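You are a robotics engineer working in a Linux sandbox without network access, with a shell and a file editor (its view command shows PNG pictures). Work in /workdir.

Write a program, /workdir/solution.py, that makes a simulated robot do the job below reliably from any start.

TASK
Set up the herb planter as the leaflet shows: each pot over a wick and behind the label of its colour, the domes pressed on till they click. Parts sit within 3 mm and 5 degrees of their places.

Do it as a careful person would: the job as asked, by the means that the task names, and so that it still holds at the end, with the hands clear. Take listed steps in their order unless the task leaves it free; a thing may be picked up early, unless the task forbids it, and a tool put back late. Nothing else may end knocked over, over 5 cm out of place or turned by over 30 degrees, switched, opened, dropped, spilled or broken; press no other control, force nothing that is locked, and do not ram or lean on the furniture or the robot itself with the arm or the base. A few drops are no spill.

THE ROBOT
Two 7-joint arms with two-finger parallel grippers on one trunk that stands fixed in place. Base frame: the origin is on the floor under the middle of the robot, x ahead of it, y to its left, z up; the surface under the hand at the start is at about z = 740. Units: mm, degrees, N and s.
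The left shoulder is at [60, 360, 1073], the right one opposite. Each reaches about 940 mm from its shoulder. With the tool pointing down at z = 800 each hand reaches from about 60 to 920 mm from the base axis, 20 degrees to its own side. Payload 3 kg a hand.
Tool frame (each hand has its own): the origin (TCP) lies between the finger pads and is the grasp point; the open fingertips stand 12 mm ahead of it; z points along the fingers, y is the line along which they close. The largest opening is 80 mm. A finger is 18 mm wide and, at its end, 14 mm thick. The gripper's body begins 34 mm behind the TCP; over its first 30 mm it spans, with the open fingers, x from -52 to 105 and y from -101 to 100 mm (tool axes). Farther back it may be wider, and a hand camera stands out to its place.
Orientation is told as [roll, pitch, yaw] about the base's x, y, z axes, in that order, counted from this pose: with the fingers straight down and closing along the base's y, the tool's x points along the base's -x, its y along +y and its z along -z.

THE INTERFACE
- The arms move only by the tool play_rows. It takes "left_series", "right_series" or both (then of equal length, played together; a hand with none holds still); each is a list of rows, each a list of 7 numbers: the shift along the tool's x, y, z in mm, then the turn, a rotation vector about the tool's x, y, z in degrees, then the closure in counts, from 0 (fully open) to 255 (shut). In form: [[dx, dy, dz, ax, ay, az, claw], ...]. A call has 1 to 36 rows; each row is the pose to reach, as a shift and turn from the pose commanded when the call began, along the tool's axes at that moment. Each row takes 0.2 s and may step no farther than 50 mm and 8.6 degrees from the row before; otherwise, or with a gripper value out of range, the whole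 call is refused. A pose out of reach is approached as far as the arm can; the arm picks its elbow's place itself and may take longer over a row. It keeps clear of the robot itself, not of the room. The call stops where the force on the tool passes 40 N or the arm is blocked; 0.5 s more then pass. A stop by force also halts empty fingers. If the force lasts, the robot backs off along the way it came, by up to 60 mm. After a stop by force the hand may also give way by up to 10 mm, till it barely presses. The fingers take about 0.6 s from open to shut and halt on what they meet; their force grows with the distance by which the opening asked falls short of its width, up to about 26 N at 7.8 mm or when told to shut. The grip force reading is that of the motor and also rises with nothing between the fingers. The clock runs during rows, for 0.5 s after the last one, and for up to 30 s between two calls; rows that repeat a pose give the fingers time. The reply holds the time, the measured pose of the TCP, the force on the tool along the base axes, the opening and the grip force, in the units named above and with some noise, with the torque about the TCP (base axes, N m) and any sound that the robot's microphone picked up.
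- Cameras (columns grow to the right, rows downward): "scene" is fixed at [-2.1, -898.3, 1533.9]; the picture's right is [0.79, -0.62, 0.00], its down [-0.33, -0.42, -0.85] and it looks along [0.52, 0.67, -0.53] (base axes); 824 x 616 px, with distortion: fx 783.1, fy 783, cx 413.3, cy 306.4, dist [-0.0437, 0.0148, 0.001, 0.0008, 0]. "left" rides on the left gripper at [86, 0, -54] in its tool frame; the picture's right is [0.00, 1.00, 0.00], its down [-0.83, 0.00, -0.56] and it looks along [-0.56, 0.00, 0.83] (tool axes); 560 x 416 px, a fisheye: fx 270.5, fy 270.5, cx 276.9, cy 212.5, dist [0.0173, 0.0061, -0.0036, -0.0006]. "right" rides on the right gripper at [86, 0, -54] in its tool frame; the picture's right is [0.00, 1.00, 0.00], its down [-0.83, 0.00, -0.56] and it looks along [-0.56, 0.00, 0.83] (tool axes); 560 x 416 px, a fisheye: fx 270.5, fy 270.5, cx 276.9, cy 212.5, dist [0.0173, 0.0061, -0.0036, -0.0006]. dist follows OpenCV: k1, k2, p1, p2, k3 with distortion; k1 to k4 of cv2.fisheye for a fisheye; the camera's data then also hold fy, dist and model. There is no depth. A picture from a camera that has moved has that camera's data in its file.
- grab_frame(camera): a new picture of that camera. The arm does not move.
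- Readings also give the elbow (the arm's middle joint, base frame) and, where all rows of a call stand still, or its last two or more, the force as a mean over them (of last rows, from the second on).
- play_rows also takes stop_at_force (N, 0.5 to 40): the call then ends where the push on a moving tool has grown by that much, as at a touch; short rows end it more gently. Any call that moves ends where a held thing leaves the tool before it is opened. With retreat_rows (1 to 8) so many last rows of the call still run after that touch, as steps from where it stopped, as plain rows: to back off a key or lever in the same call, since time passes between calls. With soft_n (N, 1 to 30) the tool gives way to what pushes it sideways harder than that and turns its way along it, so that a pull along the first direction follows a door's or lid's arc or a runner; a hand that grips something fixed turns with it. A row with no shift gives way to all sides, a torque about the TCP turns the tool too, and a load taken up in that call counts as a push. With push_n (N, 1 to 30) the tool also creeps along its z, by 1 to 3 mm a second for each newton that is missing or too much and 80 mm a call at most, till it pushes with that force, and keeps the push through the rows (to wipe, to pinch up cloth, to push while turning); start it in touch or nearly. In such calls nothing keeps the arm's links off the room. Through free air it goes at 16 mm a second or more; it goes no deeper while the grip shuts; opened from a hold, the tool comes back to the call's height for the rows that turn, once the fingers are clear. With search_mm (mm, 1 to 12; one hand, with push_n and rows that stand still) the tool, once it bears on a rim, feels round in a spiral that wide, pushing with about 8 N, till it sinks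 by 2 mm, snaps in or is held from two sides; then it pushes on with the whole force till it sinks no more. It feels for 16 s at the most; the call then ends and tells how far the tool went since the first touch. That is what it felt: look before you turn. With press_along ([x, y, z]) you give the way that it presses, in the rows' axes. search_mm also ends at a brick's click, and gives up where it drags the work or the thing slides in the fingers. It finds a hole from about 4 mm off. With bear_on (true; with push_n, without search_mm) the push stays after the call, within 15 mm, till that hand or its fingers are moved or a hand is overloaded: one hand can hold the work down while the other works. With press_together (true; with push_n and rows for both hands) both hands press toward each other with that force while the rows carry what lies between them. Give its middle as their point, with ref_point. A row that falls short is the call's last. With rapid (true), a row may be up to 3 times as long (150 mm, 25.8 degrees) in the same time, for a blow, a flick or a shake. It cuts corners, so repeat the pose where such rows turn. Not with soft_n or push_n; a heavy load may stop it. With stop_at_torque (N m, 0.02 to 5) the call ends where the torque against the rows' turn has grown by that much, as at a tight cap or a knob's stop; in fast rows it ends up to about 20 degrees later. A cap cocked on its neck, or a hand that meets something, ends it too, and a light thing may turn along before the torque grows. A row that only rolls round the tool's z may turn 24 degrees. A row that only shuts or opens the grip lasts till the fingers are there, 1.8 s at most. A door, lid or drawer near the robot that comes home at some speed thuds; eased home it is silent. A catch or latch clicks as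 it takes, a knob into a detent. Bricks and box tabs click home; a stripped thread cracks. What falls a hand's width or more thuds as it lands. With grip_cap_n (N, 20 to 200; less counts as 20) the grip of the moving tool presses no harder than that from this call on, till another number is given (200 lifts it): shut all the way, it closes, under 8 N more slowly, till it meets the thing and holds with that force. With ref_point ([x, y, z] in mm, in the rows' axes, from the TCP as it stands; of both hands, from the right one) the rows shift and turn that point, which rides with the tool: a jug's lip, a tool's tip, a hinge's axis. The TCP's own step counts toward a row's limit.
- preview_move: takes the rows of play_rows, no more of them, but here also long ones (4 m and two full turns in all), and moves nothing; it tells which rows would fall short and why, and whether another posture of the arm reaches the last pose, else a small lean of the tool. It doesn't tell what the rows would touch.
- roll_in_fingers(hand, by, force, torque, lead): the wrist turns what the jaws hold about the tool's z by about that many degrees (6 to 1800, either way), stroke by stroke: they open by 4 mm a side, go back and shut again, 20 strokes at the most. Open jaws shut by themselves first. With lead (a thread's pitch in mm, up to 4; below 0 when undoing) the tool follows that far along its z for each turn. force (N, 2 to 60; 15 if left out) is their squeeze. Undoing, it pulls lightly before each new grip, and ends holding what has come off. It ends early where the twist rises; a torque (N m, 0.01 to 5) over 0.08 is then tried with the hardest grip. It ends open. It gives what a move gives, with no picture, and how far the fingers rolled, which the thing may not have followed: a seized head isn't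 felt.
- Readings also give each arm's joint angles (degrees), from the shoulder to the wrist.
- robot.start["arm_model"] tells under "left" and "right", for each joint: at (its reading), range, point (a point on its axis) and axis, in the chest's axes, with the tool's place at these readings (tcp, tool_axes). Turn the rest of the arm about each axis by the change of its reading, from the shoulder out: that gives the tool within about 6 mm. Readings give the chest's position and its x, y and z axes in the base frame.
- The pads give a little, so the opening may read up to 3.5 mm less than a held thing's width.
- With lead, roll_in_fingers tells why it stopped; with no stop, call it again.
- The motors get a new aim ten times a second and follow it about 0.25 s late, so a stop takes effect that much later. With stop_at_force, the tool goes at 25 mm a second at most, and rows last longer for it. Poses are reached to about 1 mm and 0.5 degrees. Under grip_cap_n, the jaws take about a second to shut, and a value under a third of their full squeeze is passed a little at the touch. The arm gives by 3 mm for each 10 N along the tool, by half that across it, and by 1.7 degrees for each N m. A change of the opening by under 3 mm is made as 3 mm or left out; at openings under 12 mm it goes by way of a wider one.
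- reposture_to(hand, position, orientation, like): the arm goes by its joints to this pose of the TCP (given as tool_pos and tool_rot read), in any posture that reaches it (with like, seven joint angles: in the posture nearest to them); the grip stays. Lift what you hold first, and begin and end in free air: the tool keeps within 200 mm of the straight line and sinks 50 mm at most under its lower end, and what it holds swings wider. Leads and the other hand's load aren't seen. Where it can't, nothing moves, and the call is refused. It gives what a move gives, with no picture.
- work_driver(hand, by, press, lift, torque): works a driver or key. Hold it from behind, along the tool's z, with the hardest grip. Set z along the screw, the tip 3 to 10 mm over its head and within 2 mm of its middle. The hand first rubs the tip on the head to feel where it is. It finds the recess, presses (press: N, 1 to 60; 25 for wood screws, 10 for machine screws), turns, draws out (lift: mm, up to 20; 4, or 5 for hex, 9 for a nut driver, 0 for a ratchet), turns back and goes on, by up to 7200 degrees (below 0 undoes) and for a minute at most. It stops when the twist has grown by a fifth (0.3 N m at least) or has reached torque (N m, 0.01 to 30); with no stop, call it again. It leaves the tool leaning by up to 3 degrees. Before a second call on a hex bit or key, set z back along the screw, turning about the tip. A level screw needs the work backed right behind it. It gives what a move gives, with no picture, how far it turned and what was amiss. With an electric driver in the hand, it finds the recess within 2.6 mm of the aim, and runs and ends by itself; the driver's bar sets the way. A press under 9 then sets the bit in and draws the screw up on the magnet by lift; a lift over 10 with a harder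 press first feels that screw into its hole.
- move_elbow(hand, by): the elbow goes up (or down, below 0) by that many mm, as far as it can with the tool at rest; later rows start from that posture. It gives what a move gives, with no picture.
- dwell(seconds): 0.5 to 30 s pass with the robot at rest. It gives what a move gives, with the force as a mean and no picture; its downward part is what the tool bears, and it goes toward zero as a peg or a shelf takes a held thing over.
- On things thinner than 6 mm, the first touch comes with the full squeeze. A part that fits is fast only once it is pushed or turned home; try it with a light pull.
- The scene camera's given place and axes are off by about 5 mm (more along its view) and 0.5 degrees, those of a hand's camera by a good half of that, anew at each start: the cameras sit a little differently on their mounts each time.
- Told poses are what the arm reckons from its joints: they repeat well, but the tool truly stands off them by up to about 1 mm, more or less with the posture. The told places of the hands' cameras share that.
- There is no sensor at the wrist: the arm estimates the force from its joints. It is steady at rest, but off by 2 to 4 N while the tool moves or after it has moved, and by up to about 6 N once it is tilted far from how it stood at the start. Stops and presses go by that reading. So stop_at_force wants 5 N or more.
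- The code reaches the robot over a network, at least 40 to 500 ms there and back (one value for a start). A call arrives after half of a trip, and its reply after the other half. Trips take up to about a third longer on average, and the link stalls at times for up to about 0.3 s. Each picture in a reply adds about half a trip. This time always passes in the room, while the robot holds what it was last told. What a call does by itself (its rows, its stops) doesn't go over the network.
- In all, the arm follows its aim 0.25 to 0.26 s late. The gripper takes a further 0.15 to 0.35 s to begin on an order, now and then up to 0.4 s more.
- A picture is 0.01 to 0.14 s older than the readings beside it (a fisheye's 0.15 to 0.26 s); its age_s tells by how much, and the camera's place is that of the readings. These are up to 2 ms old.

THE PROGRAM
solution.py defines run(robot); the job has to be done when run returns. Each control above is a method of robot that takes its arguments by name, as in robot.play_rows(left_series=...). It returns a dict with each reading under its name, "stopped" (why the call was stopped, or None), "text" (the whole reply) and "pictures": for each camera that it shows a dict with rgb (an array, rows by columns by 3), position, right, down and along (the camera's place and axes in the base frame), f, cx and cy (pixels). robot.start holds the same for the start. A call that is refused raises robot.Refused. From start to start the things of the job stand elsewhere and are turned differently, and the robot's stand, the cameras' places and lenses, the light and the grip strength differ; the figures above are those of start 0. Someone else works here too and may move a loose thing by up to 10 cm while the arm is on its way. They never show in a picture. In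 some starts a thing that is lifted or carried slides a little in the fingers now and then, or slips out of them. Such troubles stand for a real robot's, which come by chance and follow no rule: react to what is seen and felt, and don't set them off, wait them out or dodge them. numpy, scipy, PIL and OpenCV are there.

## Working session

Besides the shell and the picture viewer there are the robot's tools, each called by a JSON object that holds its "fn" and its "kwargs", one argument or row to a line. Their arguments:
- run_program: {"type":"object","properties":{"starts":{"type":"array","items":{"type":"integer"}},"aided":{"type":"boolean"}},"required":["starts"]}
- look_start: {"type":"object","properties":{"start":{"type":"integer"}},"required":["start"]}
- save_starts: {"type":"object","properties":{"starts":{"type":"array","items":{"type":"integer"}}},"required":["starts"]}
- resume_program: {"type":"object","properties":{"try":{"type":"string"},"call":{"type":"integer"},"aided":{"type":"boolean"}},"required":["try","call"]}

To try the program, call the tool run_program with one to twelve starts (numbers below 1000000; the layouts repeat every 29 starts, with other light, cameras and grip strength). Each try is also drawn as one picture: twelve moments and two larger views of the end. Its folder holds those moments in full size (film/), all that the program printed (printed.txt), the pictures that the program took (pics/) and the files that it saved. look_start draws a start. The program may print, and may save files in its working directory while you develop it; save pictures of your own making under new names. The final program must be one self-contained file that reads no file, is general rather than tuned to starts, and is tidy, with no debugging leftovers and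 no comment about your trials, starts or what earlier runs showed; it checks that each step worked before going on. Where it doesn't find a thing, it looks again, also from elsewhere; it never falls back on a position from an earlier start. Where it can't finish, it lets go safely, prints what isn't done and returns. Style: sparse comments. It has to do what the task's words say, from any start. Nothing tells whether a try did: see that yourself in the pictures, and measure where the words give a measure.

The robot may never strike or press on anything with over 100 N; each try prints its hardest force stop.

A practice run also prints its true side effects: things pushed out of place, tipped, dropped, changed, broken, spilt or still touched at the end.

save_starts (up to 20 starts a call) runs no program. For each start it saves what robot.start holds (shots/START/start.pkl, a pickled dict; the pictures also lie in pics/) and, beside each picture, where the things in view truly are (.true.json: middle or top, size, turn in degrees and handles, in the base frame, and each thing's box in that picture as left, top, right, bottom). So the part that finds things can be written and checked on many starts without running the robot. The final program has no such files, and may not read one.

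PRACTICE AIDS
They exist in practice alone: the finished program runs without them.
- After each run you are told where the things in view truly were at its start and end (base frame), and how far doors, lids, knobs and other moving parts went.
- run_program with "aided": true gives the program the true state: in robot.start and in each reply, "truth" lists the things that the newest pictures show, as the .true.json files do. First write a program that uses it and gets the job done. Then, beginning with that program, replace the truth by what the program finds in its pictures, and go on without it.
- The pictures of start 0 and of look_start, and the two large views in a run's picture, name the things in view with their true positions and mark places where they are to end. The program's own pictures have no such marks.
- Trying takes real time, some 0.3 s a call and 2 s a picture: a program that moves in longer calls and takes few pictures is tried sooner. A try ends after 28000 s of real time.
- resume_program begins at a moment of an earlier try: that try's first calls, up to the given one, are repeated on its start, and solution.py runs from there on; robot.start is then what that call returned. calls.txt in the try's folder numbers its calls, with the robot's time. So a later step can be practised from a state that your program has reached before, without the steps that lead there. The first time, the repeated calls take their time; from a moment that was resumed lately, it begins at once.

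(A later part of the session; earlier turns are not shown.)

View /workdir/pics/m0.png

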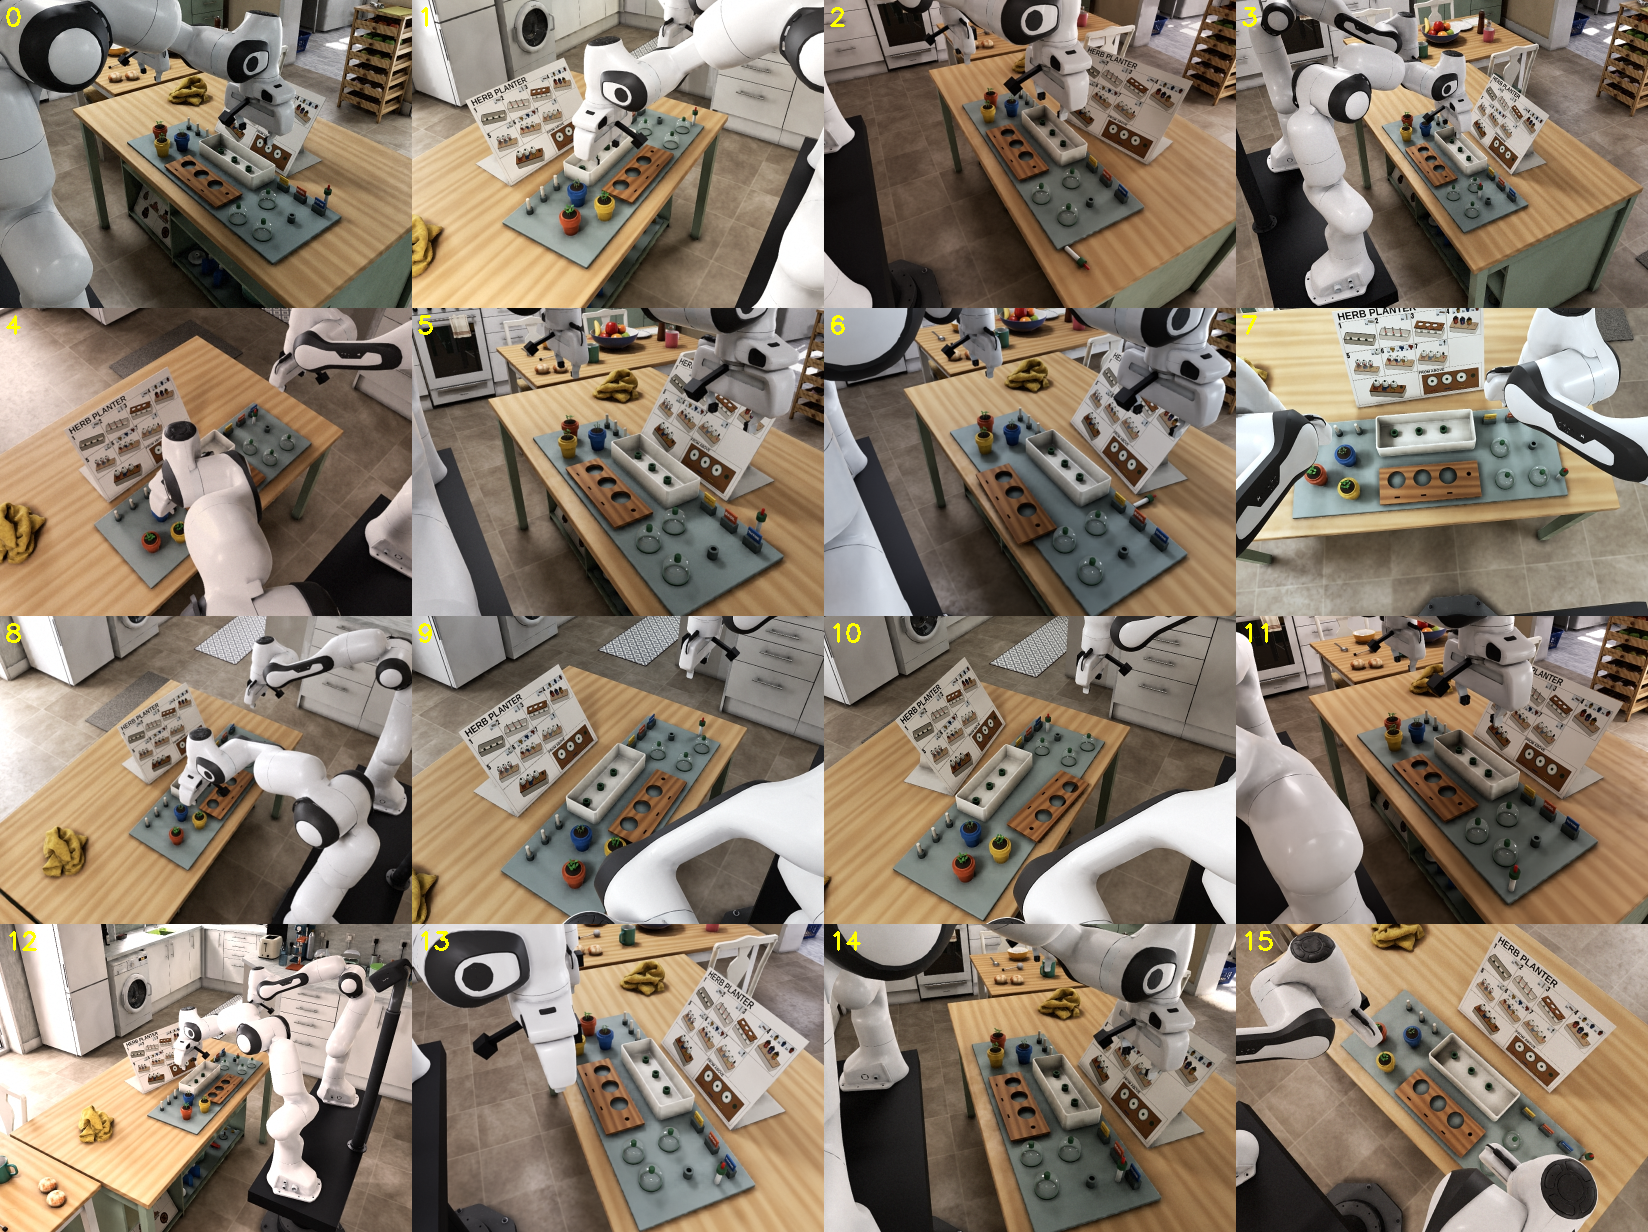

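View /workdir/pics/m1.png

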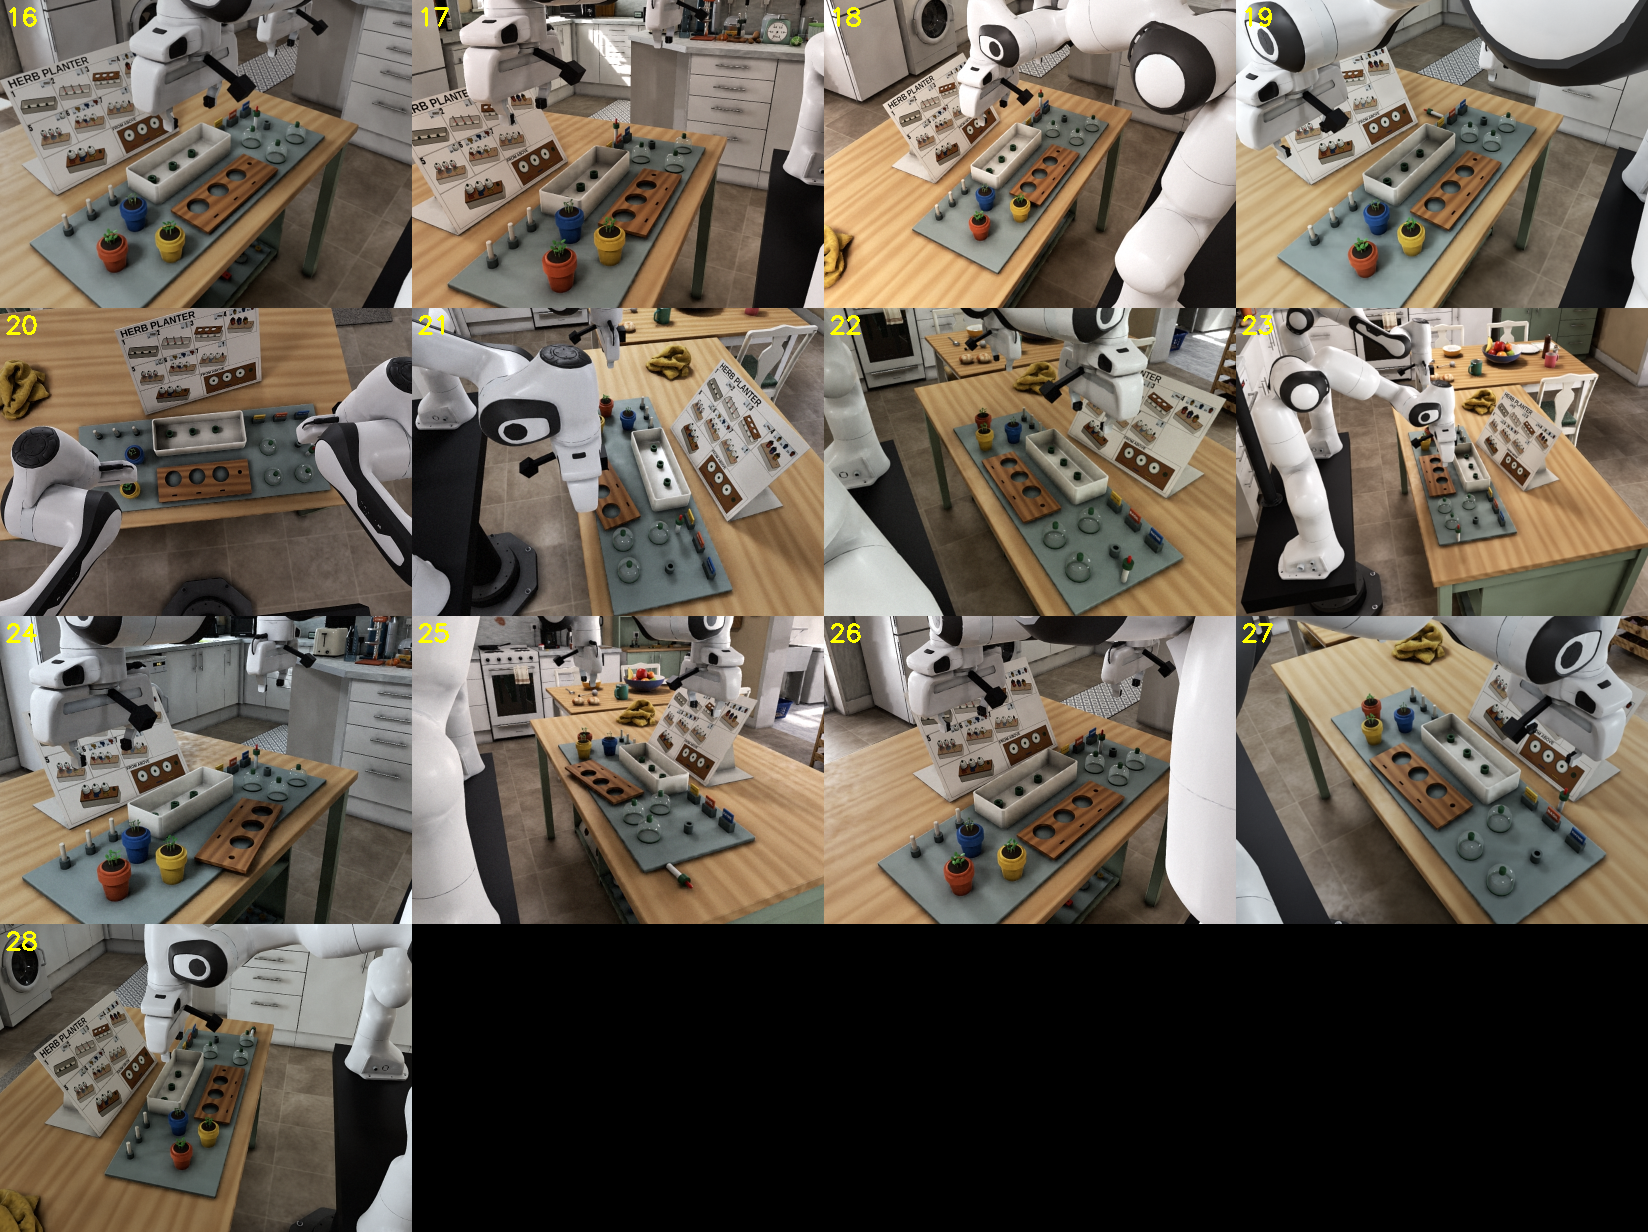

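```bash
cd /workdir; python3 -c "
import cv2,numpy as np
im=cv2.imread('shots/7/pics/000_scene.png')
cv2.imwrite('pics/a.png',cv2.resize(im[0:210,180:520],None,fx=4.5,fy=4.5,interpolation=cv2.INTER_CUBIC))
"
python3 -c "
import json,pickle
nom={'basil label':[(35,-272)],'thyme label':[(35,-344)],'parsley label':[(35,-200)],'wick stick':[(35,205),(35,267),(35,329)],'blue herb pot':[(-60,220)],'yellow herb pot':[(-160,225)],'orange herb pot':[(-110,320)],'clear dome':[(-60,-220),(-160,-220),(-160,-320)],'oak deck':[(-150,0)],'herb planter board':[(-70,0)],'planter trough':[(0,0)]}
for s in range(29):
    th={}
    for c in ['scene','left','right']:
        for t in json.load(open(f'shots/{s}/pics/000_{c}.true.json'))['things']:
            th[(t['name'],tuple(t['centre']))]=t
    T=[t for t in th.values() if 'trough' in t['name']][0]['centre']
    out=[]
    for k,t in sorted(th.items()):
        r=(t['centre'][0]-T[0],t['centre'][1]-T[1])
        if r not in nom.get(t['name'],[]) or t['yaw']!=-90: out.append('%s(%d,%d,%d) y%d t%d'%(t['name'].replace(' herb pot','').replace('clear ','').replace('level ',''),r[0],r[1],t['centre'][2],t['yaw'],t['tilt']))
    print(s,T[:2],len(th),'; '.join(out))
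"
```

```text
0 [790.0, -45.0] 16 blue(-80,213,794) y-25 t0; dome(-178,-216,780) y82 t0; dome(-168,-308,780) y74 t0; float(76,-338,792) y76 t0
1 [740.0, 55.0] 16 dome(-166,-205,780) y176 t0; dome(-44,-230,780) y6 t0; float(-181,-379,792) y-93 t0
2 [790.0, -45.0] 16 dome(-173,-230,780) y-141 t0; dome(-145,-330,780) y41 t0; float(-189,-444,750) y46 t84
3 [690.0, 5.0] 16 dome(-144,-334,780) y-80 t0; float(-73,-277,792) y-117 t0
4 [690.0, -95.0] 16 dome(-76,-203,780) y151 t0; float(1,-310,792) y21 t0; orange(-122,311,794) y14 t0
5 [640.0, 5.0] 16 dome(-76,-203,780) y171 t0; float(86,-316,781) y-178 t0
6 [640.0, -45.0] 16 float(122,-218,750) y-96 t84; oak deck(-197,-29,758) y-94 t0
7 [690.0, 55.0] 16 blue(-58,236,794) y120 t0; float(-168,-378,792) y-97 t0
8 [740.0, 5.0] 16 dome(-136,-202,780) y178 t0; float(-227,-233,781) y56 t0; yellow(-144,209,794) y-123 t0
9 [690.0, 105.0] 16 dome(-175,-331,780) y-169 t0; float(-140,-395,792) y139 t0; yellow(-161,207,794) y-55 t0
10 [790.0, 55.0] 16 dome(-175,-336,780) y-172 t0; dome(-150,-229,780) y-68 t0; dome(-42,-233,780) y87 t0; float(-5,-347,792) y38 t0; oak deck(-188,-12,758) y83 t0
11 [590.0, -95.0] 16 blue(-59,239,794) y-5 t0; dome(-147,-308,780) y-134 t0; float(-193,-379,792) y-116 t0; yellow(-147,240,794) y-11 t0
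12 [740.0, -95.0] 16 dome(-179,-317,780) y82 t0; dome(-46,-212,780) y-60 t0; float(-97,-286,792) y34 t0
13 [790.0, 5.0] 16 blue(-80,223,794) y-176 t0; dome(-150,-302,780) y134 t0; float(-5,-361,792) y-137 t0; yellow(-178,227,794) y76 t0
14 [590.0, 55.0] 16 dome(-169,-205,780) y5 t0; dome(-163,-301,780) y151 t0; dome(-72,-220,780) y105 t0; herb planter leaflet(225,-47,873) y-88 t0; float(6,-329,792) y-112 t0; orange(-129,324,794) y138 t0
15 [740.0, 5.0] 16 blue(-40,230,794) y121 t0; dome(-145,-323,780) y127 t0; float(54,-407,781) y-158 t0
16 [690.0, 105.0] 16 dome(-166,-200,780) y-94 t0; dome(-73,-218,780) y77 t0; float(-38,-292,792) y104 t0; yellow(-179,232,794) y-139 t0
17 [590.0, 5.0] 16 blue(-58,197,794) y119 t0; dome(-169,-201,780) y-65 t0; dome(-159,-339,780) y-180 t0; float(68,-327,792) y81 t0
18 [640.0, 5.0] 16 dome(-176,-329,780) y-47 t0; float(74,-369,792) y17 t0; yellow(-173,207,794) y-124 t0
19 [640.0, -45.0] 16 dome(-140,-217,780) y127 t0; dome(-137,-337,780) y157 t0; float(121,-290,750) y-83 t84
20 [740.0, -45.0] 16 blue(-54,206,794) y20 t0; float(-97,-344,792) y153 t0
21 [740.0, -95.0] 16 blue(-45,233,794) y70 t0; dome(-163,-306,780) y-116 t0; float(-6,-218,792) y-158 t0; oak deck(-180,-27,758) y103 t0
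22 [590.0, 55.0] 16 float(-87,-384,792) y51 t0; orange(-126,326,794) y5 t0
23 [690.0, 5.0] 16 dome(-151,-312,780) y-87 t0; float(-149,-397,792) y-91 t0; orange(-118,306,794) y-117 t0
24 [690.0, -45.0] 16 dome(-157,-205,780) y-72 t0; dome(-71,-214,780) y8 t0; float(-5,-344,792) y-139 t0; oak deck(-183,9,758) y103 t0
25 [640.0, 55.0] 16 dome(-158,-301,780) y110 t0; dome(-76,-205,780) y-66 t0; float(-160,-442,750) y5 t84; oak deck(-167,11,758) y103 t0; orange(-129,310,794) y-82 t0
26 [640.0, -45.0] 16 blue(-49,239,794) y174 t0; dome(-144,-214,780) y49 t0; dome(-140,-315,780) y-97 t0; float(-22,-307,792) y54 t0
27 [640.0, -45.0] 16 dome(-61,-201,780) y-159 t0; float(89,-252,781) y-161 t0; oak deck(-148,9,758) y-86 t0; orange(-116,314,794) y-138 t0
28 [690.0, -45.0] 16 blue(-65,201,794) y101 t0; dome(-180,-338,780) y-67 t0; dome(-178,-206,780) y-162 t0; float(-190,-442,750) y175 t84
```

View /workdir/pics/a.png

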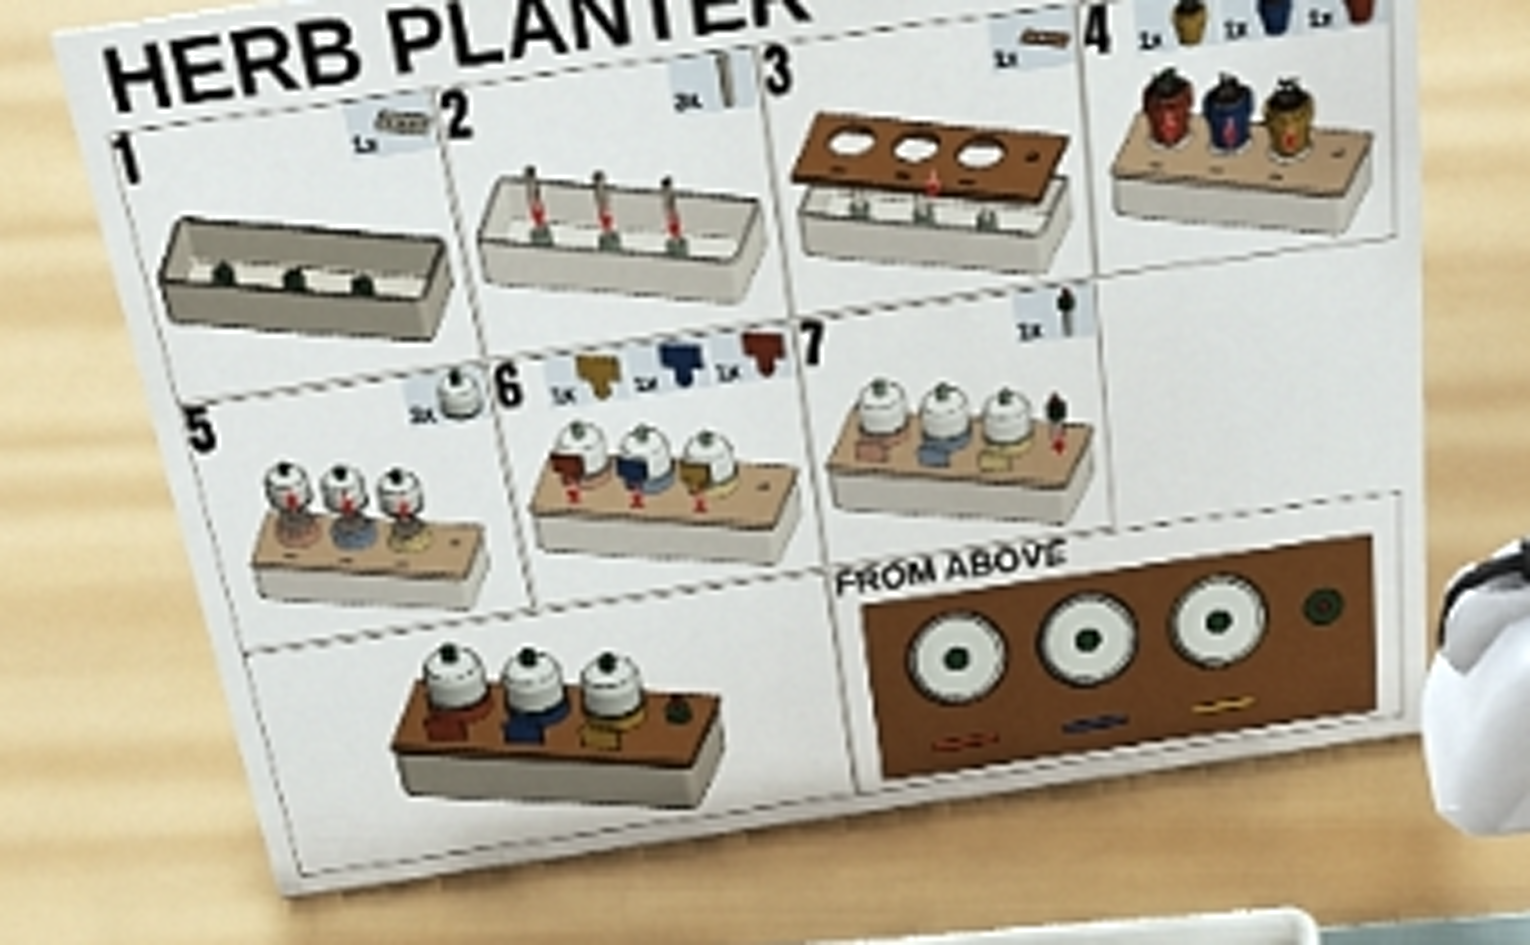

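```bash
mkdir -p /workdir/dev; cd /workdir; cat > solution.py <<'EOF'
import numpy as np, pickle, time
from scipy.spatial.transform import Rotation as Rot
R0=np.diag([-1.,1,-1])
def ori(yaw=0,lean=0):
    return Rot.from_euler('yz',[-lean,yaw],degrees=True).as_matrix()@R0
def run(robot):
    st={'r':robot.start}
    log=[]
    def pose(h):
        r=st['r']
        return np.array(r[h+'_tool_pos']),Rot.from_euler('xyz',r[h+'_tool_rot'],degrees=True).as_matrix()@R0
    cmd={h:pose(h) for h in('left','right')}
    def move(h,p,R,claw=0):
        p0,Ra=cmd[h]; p=np.array(p,float)
        d=Ra.T@(p-p0); rv=Rot.from_matrix(Ra.T@R).as_rotvec(degrees=True)
        n=int(max(np.linalg.norm(d)/40,np.linalg.norm(rv)/8))+1
        rows=[[*map(float,d*k/n),*map(float,rv*k/n),claw] for k in range(1,n+1)]
        rows.append(rows[-1])
        t=time.time()
        r=robot.play_rows(**{h+'_series':rows}); st['r']=r
        cmd[h]=(p,R)
        q,Q=pose(h)
        print(h,'err',(q-p).round(2),Rot.from_matrix(Q@R.T).as_rotvec(degrees=True).round(2),r['stopped'],list(r['pictures']),round(time.time()-t,2),r[h+'_joint angles'],r[h+'_ft_force'],r[h+'_opening'])
        return r
    def shot(h,tag):
        r=robot.grab_frame(camera=h)
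        log.append((tag,h,r))
        return r
    def look(h,tgt,dist,yaw,lean,tag,claw=0):
        R=ori(yaw,lean)
        c=np.array(tgt)-dist*(R@np.array([-.5618,0,.8272]))
        r=move(h,c-R@np.array([86,0,-54.]),R,claw)
        return shot(h,tag)
    T=np.array([640,5,0.])
    r=move('left',[500,200,1000],ori())
    print(r['text']); print(r.keys())
    r=shot('left','a'); print(r['text']); print(r.keys())
    print(robot.preview_move(left_series=[[0,0,100,0,0,0,0],[-400,0,100,0,0,0,0]]))
    move('right',[500,-400,1000],ori())
    look('left',T+[0,0,780],260,0,-30,'trough_top')
    look('left',T+[0,20,770],200,0,0,'trough')
    look('left',T+[-150,0,766],240,0,-30,'deck_top')
    look('left',T+[-150,30,766],200,0,0,'deck')
    look('left',T+[-150,30,766],200,-60,0,'deck2')
    look('left',T+[35,267,790],170,0,0,'wicks')
    look('left',T+[35,267,790],170,-70,0,'wicks2')
    look('left',T+[-160,225,800],190,0,0,'pots')
    look('left',T+[-160,225,820],170,0,20,'pots2')
    move('left',[500,350,1000],ori())
    look('right',T+[-160,-220,780],180,0,0,'dome')
    look('right',T+[-160,-220,800],160,0,20,'dome2')
    look('right',T+[35,-272,780],200,0,0,'labels')
    look('right',T+[35,-272,800],170,0,20,'labels2')
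    look('right',T+[86,-316,790],170,70,10,'float')
    look('right',T+[0,-50,790],200,70,0,'trough2')
    move('right',[500,-200,1000],ori())
    move('right',[500,-80,1000],ori(90,0))
    move('left',[500,100,1080],ori(-90,30))
    shot('right','hand1'); shot('scene','sc')
    move('left',[500,250,1080],ori(0,0))
    move('right',[500,0,1040],ori(90,45))
    shot('right','hand2'); shot('scene','sc')
    move('left',[500,250,1080],ori(-90,0),255)
    shot('right','hand3'); shot('scene','sc');shot('left','closed')
    pickle.dump(log,open('log.pkl','wb'))
EOF
```

```text
(no output)
```

{"fn": "run_program", "kwargs": {
  "starts": [5],
  "aided": true
}}

```text
start 5: the program ran to its end; ended at 62 s after 48 calls; force stops 0; side effects: none; picture: runs/003_start5/film.png
truly, at the start (base frame, mm): wick stick middle [675.0, 210.0, 778.0], turned -90.0 degrees; wick stick middle [675.0, 272.0, 778.0], turned -90.0 degrees; wick stick middle [675.0, 334.0, 778.0], turned -90.0 degrees; oak deck middle [490.0, 5.0, 758.0], turned -90.0 degrees; orange herb pot middle [530.0, 325.0, 794.0], turned -90.0 degrees; blue herb pot middle [580.0, 225.0, 794.0], turned -90.0 degrees; yellow herb pot middle [480.0, 230.0, 794.0], turned -90.0 degrees; basil label middle [675.0, -267.0, 777.0], turned -90.0 degrees; thyme label middle [675.0, -339.0, 777.0], turned -90.0 degrees; parsley label middle [675.0, -195.0, 777.0], turned -90.0 degrees; level float middle [726.0, -311.0, 781.0], turned -178.0 degrees; clear dome middle [480.0, -215.0, 780.0], turned -90.0 degrees; clear dome middle [564.0, -198.0, 780.0], turned 171.0 degrees; clear dome middle [480.0, -315.0, 780.0], turned -90.0 degrees; herb planter board middle [570.0, 5.0, 758.0],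 turned -90.0 degrees; planter trough middle [640.0, 5.0, 781.0], turned -90.0 degrees
truly, at the end (base frame, mm): wick stick middle [675.0, 210.0, 778.0], turned -90.0 degrees; wick stick middle [675.0, 272.0, 778.0], turned -90.0 degrees; wick stick middle [675.0, 334.0, 778.0], turned -90.0 degrees; oak deck middle [490.0, 5.0, 758.0], turned -90.0 degrees; orange herb pot middle [530.0, 325.0, 794.0], turned -90.0 degrees; blue herb pot middle [580.0, 225.0, 794.0], turned -90.0 degrees; yellow herb pot middle [480.0, 230.0, 794.0], turned -90.0 degrees; basil label middle [675.0, -267.0, 777.0], turned -90.0 degrees; thyme label middle [675.0, -339.0, 777.0], turned -90.0 degrees; parsley label middle [675.0, -195.0, 777.0], turned -90.0 degrees; level float middle [726.0, -311.0, 781.0], turned -178.0 degrees; clear dome middle [480.0, -215.0, 780.0], turned -90.0 degrees; clear dome middle [564.0, -198.0, 780.0], turned 171.0 degrees; clear dome middle [480.0, -315.0, 780.0], turned -90.0 degrees; herb planter board middle [570.0, 5.0, 758.0], turned -90.0 degrees; planter trough middle [640.0, 5.0, 781.0], turned -90.0 degrees
.0
left err [0.33 0.5  0.02] [ 0.09 -0.1   0.05] None [] 1.25 [33.8, 30.7, -1.4, 96.8, 16.5, 78.9, 25.6] [1.1, 0.7, 2.3] 80.0
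left err [ 0.16  0.   -0.04] [ 0.1 -0.  -0.1] None [] 1.26 [43.6, 13.2, -4.6, 133.8, 1.9, 33.1, 37.4] [0.6, 2.1, 1.2] 80.0
left err [-0.22  0.27  0.06] [ 0.22  0.01 -0.1 ] None [] 1.8 [33.1, 12.7, 2.8, 134.6, -1.4, 32.8, -23.2] [1.5, -0.6, 1.5] 80.0
left err [-0.49  0.5   0.08] [0.  0.1 0. ] None [] 1.76 [21.9, 26.5, -14.2, 113.6, 9.6, 41.1, 1.8] [1.4, -1.4, 0.5] 80.0
left err [-0.55  0.47 -0.32] [-0.15 -0.16  0.1 ] None [] 2.07 [8.6, 26.3, -1.3, 112.9, 1.0, 40.7, -63.3] [1.8, 0.5, -0.4] 80.0
left err [-0.36  0.4  -0.57] [-0.  -0.2 -0.2] None [] 1.8 [22.4, -4.0, -4.5, 152.6, -0.6, 31.2, 18.3] [1.8, 2.1, -0.2] 80.0
left err [0.06 0.1  0.15] [ 0.09  0.2  -0.07] None [] 1.12 [5.9, -7.1, 6.6, 163.9, -43.2, 5.2, 55.0] [0.2, -0.1, -0.6] 80.0
left err [-0.3  0.2  0.4] [ 0.  -0.2  0.1] None [] 1.57 [19.5, -13.8, -18.2, 144.5, -5.6, 48.6, 5.6] [0.9, 1.3, 0.2] 80.0
right err [-0.38  0.2   0.  ] [-0.1 -0.   0.1] None [] 1.44 [9.2, 2.0, 10.4, 150.9, -0.9, 27.2, 20.4] [-0.1, -0.4, -0.6] 80.0
right err [-0.15  0.1   0.  ] [0.09 0.   0.23] None [] 1.25 [6.1, 1.1, 5.0, 157.6, -65.8, 4.0, 76.0] [-0.4, -0.7, -0.5] 80.0
right err [-0.34  0.2   0.26] [-0.1 -0.   0.2] None [] 1.59 [-6.1, 22.7, 15.5, 117.2, -9.1, 41.3, 14.9] [0.9, 0.6, 0.2] 80.0
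right err [-0.54  0.4   0.55] [ 0.19 -0.    0.07] None [] 1.0 [1.2, 19.0, 5.6, 132.7, -23.7, 9.2, 28.9] [0.4, -0.9, -1.0] 80.0
right err [ 0.25  0.83 -0.16] [0.13 0.06 0.02] None [] 2.04 [-33.4, 38.6, 37.3, 104.8, -19.2, 41.4, -58.8] [0.3, -0.3, -0.4] 80.0
right err [-0.18  0.47  0.36] [ 0.09 -0.03  0.2 ] None [] 1.86 [-6.4, 33.3, 36.9, 105.6, -25.6, 49.5, -27.3] [0.7, 0.3, 0.1] 80.0
right err [0.  0.2 0.6] [ 0.2  0.1 -0. ] None [] 1.9 [-14.9, -10.0, 34.6, 139.2, 7.7, 49.4, 14.1] [0.3, -0.1, -0.1] 80.0
right err [0.  0.3 0.6] [-0.1  0.1  0.1] None [] 2.34 [-3.9, 0.7, 36.4, 128.9, -0.5, 50.7, -57.2] [1.2, -0.2, 0.2] 80.0
left err [ 0.1 -0.1  0. ] [-0.1  -0.09 -0.05] None [] 2.93 [55.9, -13.7, -30.8, 135.5, 28.2, 46.4, -82.8] [0.7, 1.2, 1.3] 80.0
left err [-0.2 -0.3  0.3] [ 0.1 -0.2  0.1] None [] 2.54 [27.5, -17.0, -12.6, 135.3, -4.4, 61.3, 17.6] [1.8, 1.2, 3.4] 80.0
right err [-0.2  0.2  0.4] [ 0.   -0.07  0.13] None [] 1.59 [-1.3, -1.0, 34.1, 131.5, 64.8, 41.7, -105.2] [0.1, -3.3, 0.2] 80.0
left err [-0.2  0.2  0. ] [ 0.1 -0.1 -0. ] None [] 2.45 [40.2, -18.3, -24.5, 135.2, -8.6, 61.8, -69.1] [-0.3, 0.5, 0.5] 0.0
```

```bash
cd /workdir/runs/003_start5; ls . pics; head -c 5000 printed.txt; head -20 calls.txt; cd /workdir; python3 -c "
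import pickle,cv2,numpy as np
log=pickle.load(open('runs/003_start5/log.pkl','rb'))
ims=[]
for tag,h,r in log:
    im=r['pictures'][h]['rgb'][...,::-1].copy()
    cv2.imwrite(f'pics/e_{tag}.png',im)
    if h!='scene':
        cv2.putText(im,tag,(5,25),0,0.8,(0,255,255),2); ims.append(im)
print(len(ims))
ims+=[ims[0]*0]*5
cv2.imwrite('pics/m0.png',np.vstack([np.hstack(ims[r*3:r*3+3]) for r in range(3)]))
cv2.imwrite('pics/m1.png',np.vstack([np.hstack(ims[9+r*3:9+r*3+3]) for r in range(4)]))
"
```

```text
.:
calls.txt
film
film.png
log.pkl
pics
printed.txt
solution.py

pics:
000_left.json
000_left.png
000_right.json
000_right.png
000_scene.json
000_scene.png
002_left.json
002_left.png
007_left.json
007_left.png
009_left.json
009_left.png
011_left.json
011_left.png
014_left.json
014_left.png
016_left.json
016_left.png
019_left.json
019_left.png
021_left.json
021_left.png
024_left.json
024_left.png
026_left.json
026_left.png
030_right.json
030_right.png
032_right.json
032_right.png
034_right.json
034_right.png
037_right.json
037_right.png
039_right.json
039_right.png
042_right.json
042_right.png
047_right.json
047_right.png
048_scene.json
048_scene.png
052_right.json
052_right.png
053_scene.json
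053_scene.png
055_right.json
055_right.png
056_scene.json
056_scene.png
057_left.json
057_left.png
left err [-0.5  0.4 -0.2] [ 0.   0.  -0.1] None [] 0.97 [13.2, -8.3, 6.7, 139.4, 1.3, 48.9, 18.9] [2.3, -0.3, 0.6] 80.0
t: 1.2
left_tool_pos: [499.5, 200.4, 999.8]
left_tool_rot: [0.0, 0.0, -0.1]
left_ft_force: [2.3, -0.3, 0.6]
left_ft_torque: [0.03, 0.23, 0.14]
left_opening: 80.0
left_gripper_force: 0.1
left_joint angles: [13.2, -8.3, 6.7, 139.4, 1.3, 48.9, 18.9]
left_elbow: [92.0, 343.0, 1397.9]
right_tool_pos: [601.2, -276.6, 1069.6]
right_tool_rot: [-0.1, 0.0, 0.0]
right_ft_force: [-0.3, 0.8, -0.4]
right_ft_torque: [-0.09, -0.03, -0.08]
right_opening: 80.0
right_gripper_force: 0.1
right_joint angles: [4.6, 0.1, 4.1, 118.6, -0.1, 61.3, 8.8]
right_elbow: [142.0, -346.9, 1389.0]
left joints allow a turn about the tool's z of: [230.0, -100.0]
chest position: [-0.0, -0.0, 1072.9]
chest axes: [[1.0, 0.0, 0.0], [0.0, 1.0, 0.0], [0.0, 0.0, 1.0]]
dict_keys(['stopped', 'text', 't', 'left_tool_pos', 'left_tool_rot', 'left_ft_force', 'left_ft_torque', 'left_opening', 'left_gripper_force', 'left_joint angles', 'left_elbow', 'right_tool_pos', 'right_tool_rot', 'right_ft_force', 'right_ft_torque', 'right_opening', 'right_gripper_force', 'right_joint angles', 'right_elbow', "left joints allow a turn about the tool's z of", 'chest position', 'chest axes', 'truth', 'pictures'])
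taken
dict_keys(['stopped', 'text', 'taken', 'truth', 'pictures'])
{'stopped': None, 'text': 'left hand would fall short: row 2 (row 2: the arm is stretched; short by 49.0 mm and 0.0 degrees; no clear posture reaches the last pose from here)', 'left hand would fall short': 'row 2 (row 2: the arm is stretched; short by 49.0 mm and 0.0 degrees; no clear posture reaches the last pose from here)', 'truth': [{'name': 'wick stick', 'centre': [675.0, 210.0, 778.0], 'size': [10.0, 10.0, 55.0], 'yaw': -90.0, 'tilt': 0, 'foot_top_z': [751.0, 806.0]}, {'name': 'wick stick', 'centre': [675.0, 272.0, 778.0], 'size': [10.0, 10.0, 55.0], 'yaw': -90.0, 'tilt': 0, 'foot_top_z': [751.0, 806.0]}, {'name': 'wick stick', 'centre': [675.0, 334.0, 778.0], 'size': [10.0, 10.0, 55.0], 'yaw': -90.0, 'tilt': 0, 'foot_top_z': [751.0, 806.0]}, {'name': 'oak deck', 'centre': [490.0, 5.0, 758.0], 'size': [290.0, 110.0, 15.0], 'yaw': -90.0, 'tilt': 0, 'foot_top_z': [751.0, 766.0]}, {'name': 'orange herb pot', 'centre': [530.0, 325.0, 794.0], 'size': [58.0, 58.0, 86.0], 'yaw': -90.0, 'tilt': 0, 'foot_top_z': [751.0, 837.0]}, {'name': 'blue herb pot', 'centre': [580.0, 225.0, 794.0], 'size': [58.0, 58.0, 86.0], 'yaw': -90.0, 'tilt': 0, 'foot_top_z': [751.0, 837.0]}, {'name': 'yellow herb pot', 'centre': [480.0, 230.0, 794.0], 'size': [58.0, 58.0, 86.0], 'yaw': -90.0, 'tilt': 0, 'foot_top_z': [751.0, 837.0]}, {'name': 'basil label', 'centre': [675.0, -267.0, 777.0], 'size': [36.0, 4.0, 46.0], 'yaw': -90.0, 'tilt': 0, 'foot_top_z': [754.0, 800.0]}, {'name': 'thyme label', 'centre': [675.0, -339.0, 777.0], 'size': [36.0, 4.0, 46.0], 'yaw': -90.0, 'tilt': 0, 'foot_top_z': [754.0, 800.0]}, {'name': 'parsley label', 'centre': [675.0, -195.0, 777.0], 'size': [36.0, 4.0, 46.0], 'yaw': -90.0, 'tilt': 0, 'foot_top_z':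 [754.0, 800.0]}, {'name': 'level float', 'centre': [726.0, -311.0, 781.0], 'size': [22.0, 22.0, 82.0], 'yaw': -178.0, 'tilt': 0, 'foot_top_z': [740.0, 822.0]}, {'name': 'clear dome', 'centre': [480.0, -215.0, 780.0], 'size': [55.0, 55.0, 59.0], 'yaw': -90.0, 'tilt': 0, 'foot_top_z': [751.0, 810.0]}, {'name': 'clear dome', 'centre': [564.0, -198.0, 780.0], 'size': [55.0, 55.0, 59.0], 'yaw': 171.0, 'tilt': 0, 'foot_top_z': [751.0, 810.0]}, {'name': 'clear dome', 'centre': [480.0, -315.0, 780.0], 'size': [55.0, 55.0, 59.0], 'yaw': -90.0, 'tilt': 0, 'foot_top_z': [751.0, 810.0]}, {'name': 'herb planter board', 'centre': [570.0, 5.0, 758.0], 'size': [800.0, 300.0, 36.0], 'yaw': -90.0, 'tilt': 0, 'foot_top_z': [740.0, 776.0]}, {'name': 'planter trough', 'centre': [640.0, 5.0, 781.0], 'size': [290.0, 110.0, 60.0], 'yaw': -90.0, 'tilt': 0, 'foot_top_z': [751.0, 811.0]}], 'pictures': {}}
right err [0.1 0.3 0.2] [0. 0. 0.] None [] 1.45 [-1.7, -12.7, -3.4, 144.0, -1.0, 48.6, -4.4] [1.2, 1.1, -0.3] 80.0
left err [-1.52  2.5  -0.33] [-0.09 -0.3   0.25] None [] 2.73 [26.2, 69.2, -1.7, 24.3, 15.2, 113.1, 28.1] [1.7, 0.6, 2.5] 80.0
left err [ 0.06  0.5  -0.04] [ 0.  -0.3  0.1] None [] 1.48 [38.5, 30.5, -8.0, 105.3, 5.6, 44.3, 27.7] [1.0, 0.2, -0.8] 80.0
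left err [0.33 0.5  0.02] [ 0.09 -0.1   0.05] None [] 1.25 [33.8, 30.7, -1.4, 96.8, 16.5, 78.9, 25.6] [1.1, 0.7, 2.3] 80.0
left err [ 0.16  0.   -0.04] [ 0.1 -0.  -0.1] None [] 1.26 [43.6, 13.2, -4.6, 133.8, 1.9, 33.1, 37.4] [0.6, 2.1, 1.2] 80.0
left err [-0.22  0.27  0.06] [ 0.22  0.01 -0.1 ] None [] 1.8 [33.1, 12.7, 2.8, 134.6, -1.4, 32.8, -23.2] [1.5, -0.6, 1.5] 80.0
left err [-0.49  0.5   0.08] [0.  0.1 0. ] None [] 1.76 [21.9, 26.5, -14.2, 113.6, 9.6, 41.1, 1.8] [1.4, -1.4, 0.5] 80.0
left err [-0.55  0.47 -0.32] [-0.15 -0.16  0.1 ] None [] 2.07 [8.6, 26.3, -1.3, 112.9, 1.0, 40.7, -63.3] [1.8, 0.5, -0.4] 80.0
left err [-0.36  0.4  -0.57] [1 1.2 s play_rows
2 1.4 s grab_frame
3 1.6 s preview_move
4 3.6 s play_rows
5 7.2 s play_rows
6 7.4 s grab_frame
7 9.5 s play_rows
8 9.7 s grab_frame
9 11.4 s play_rows
10 11.6 s grab_frame
11 13.3 s play_rows
12 13.4 s grab_frame
13 16.0 s play_rows
14 16.2 s grab_frame
15 18.7 s play_rows
16 18.9 s grab_frame
17 21.6 s play_rows
18 21.8 s grab_frame
19 24.5 s play_rows
20 24.7 s grab_frame
20
```

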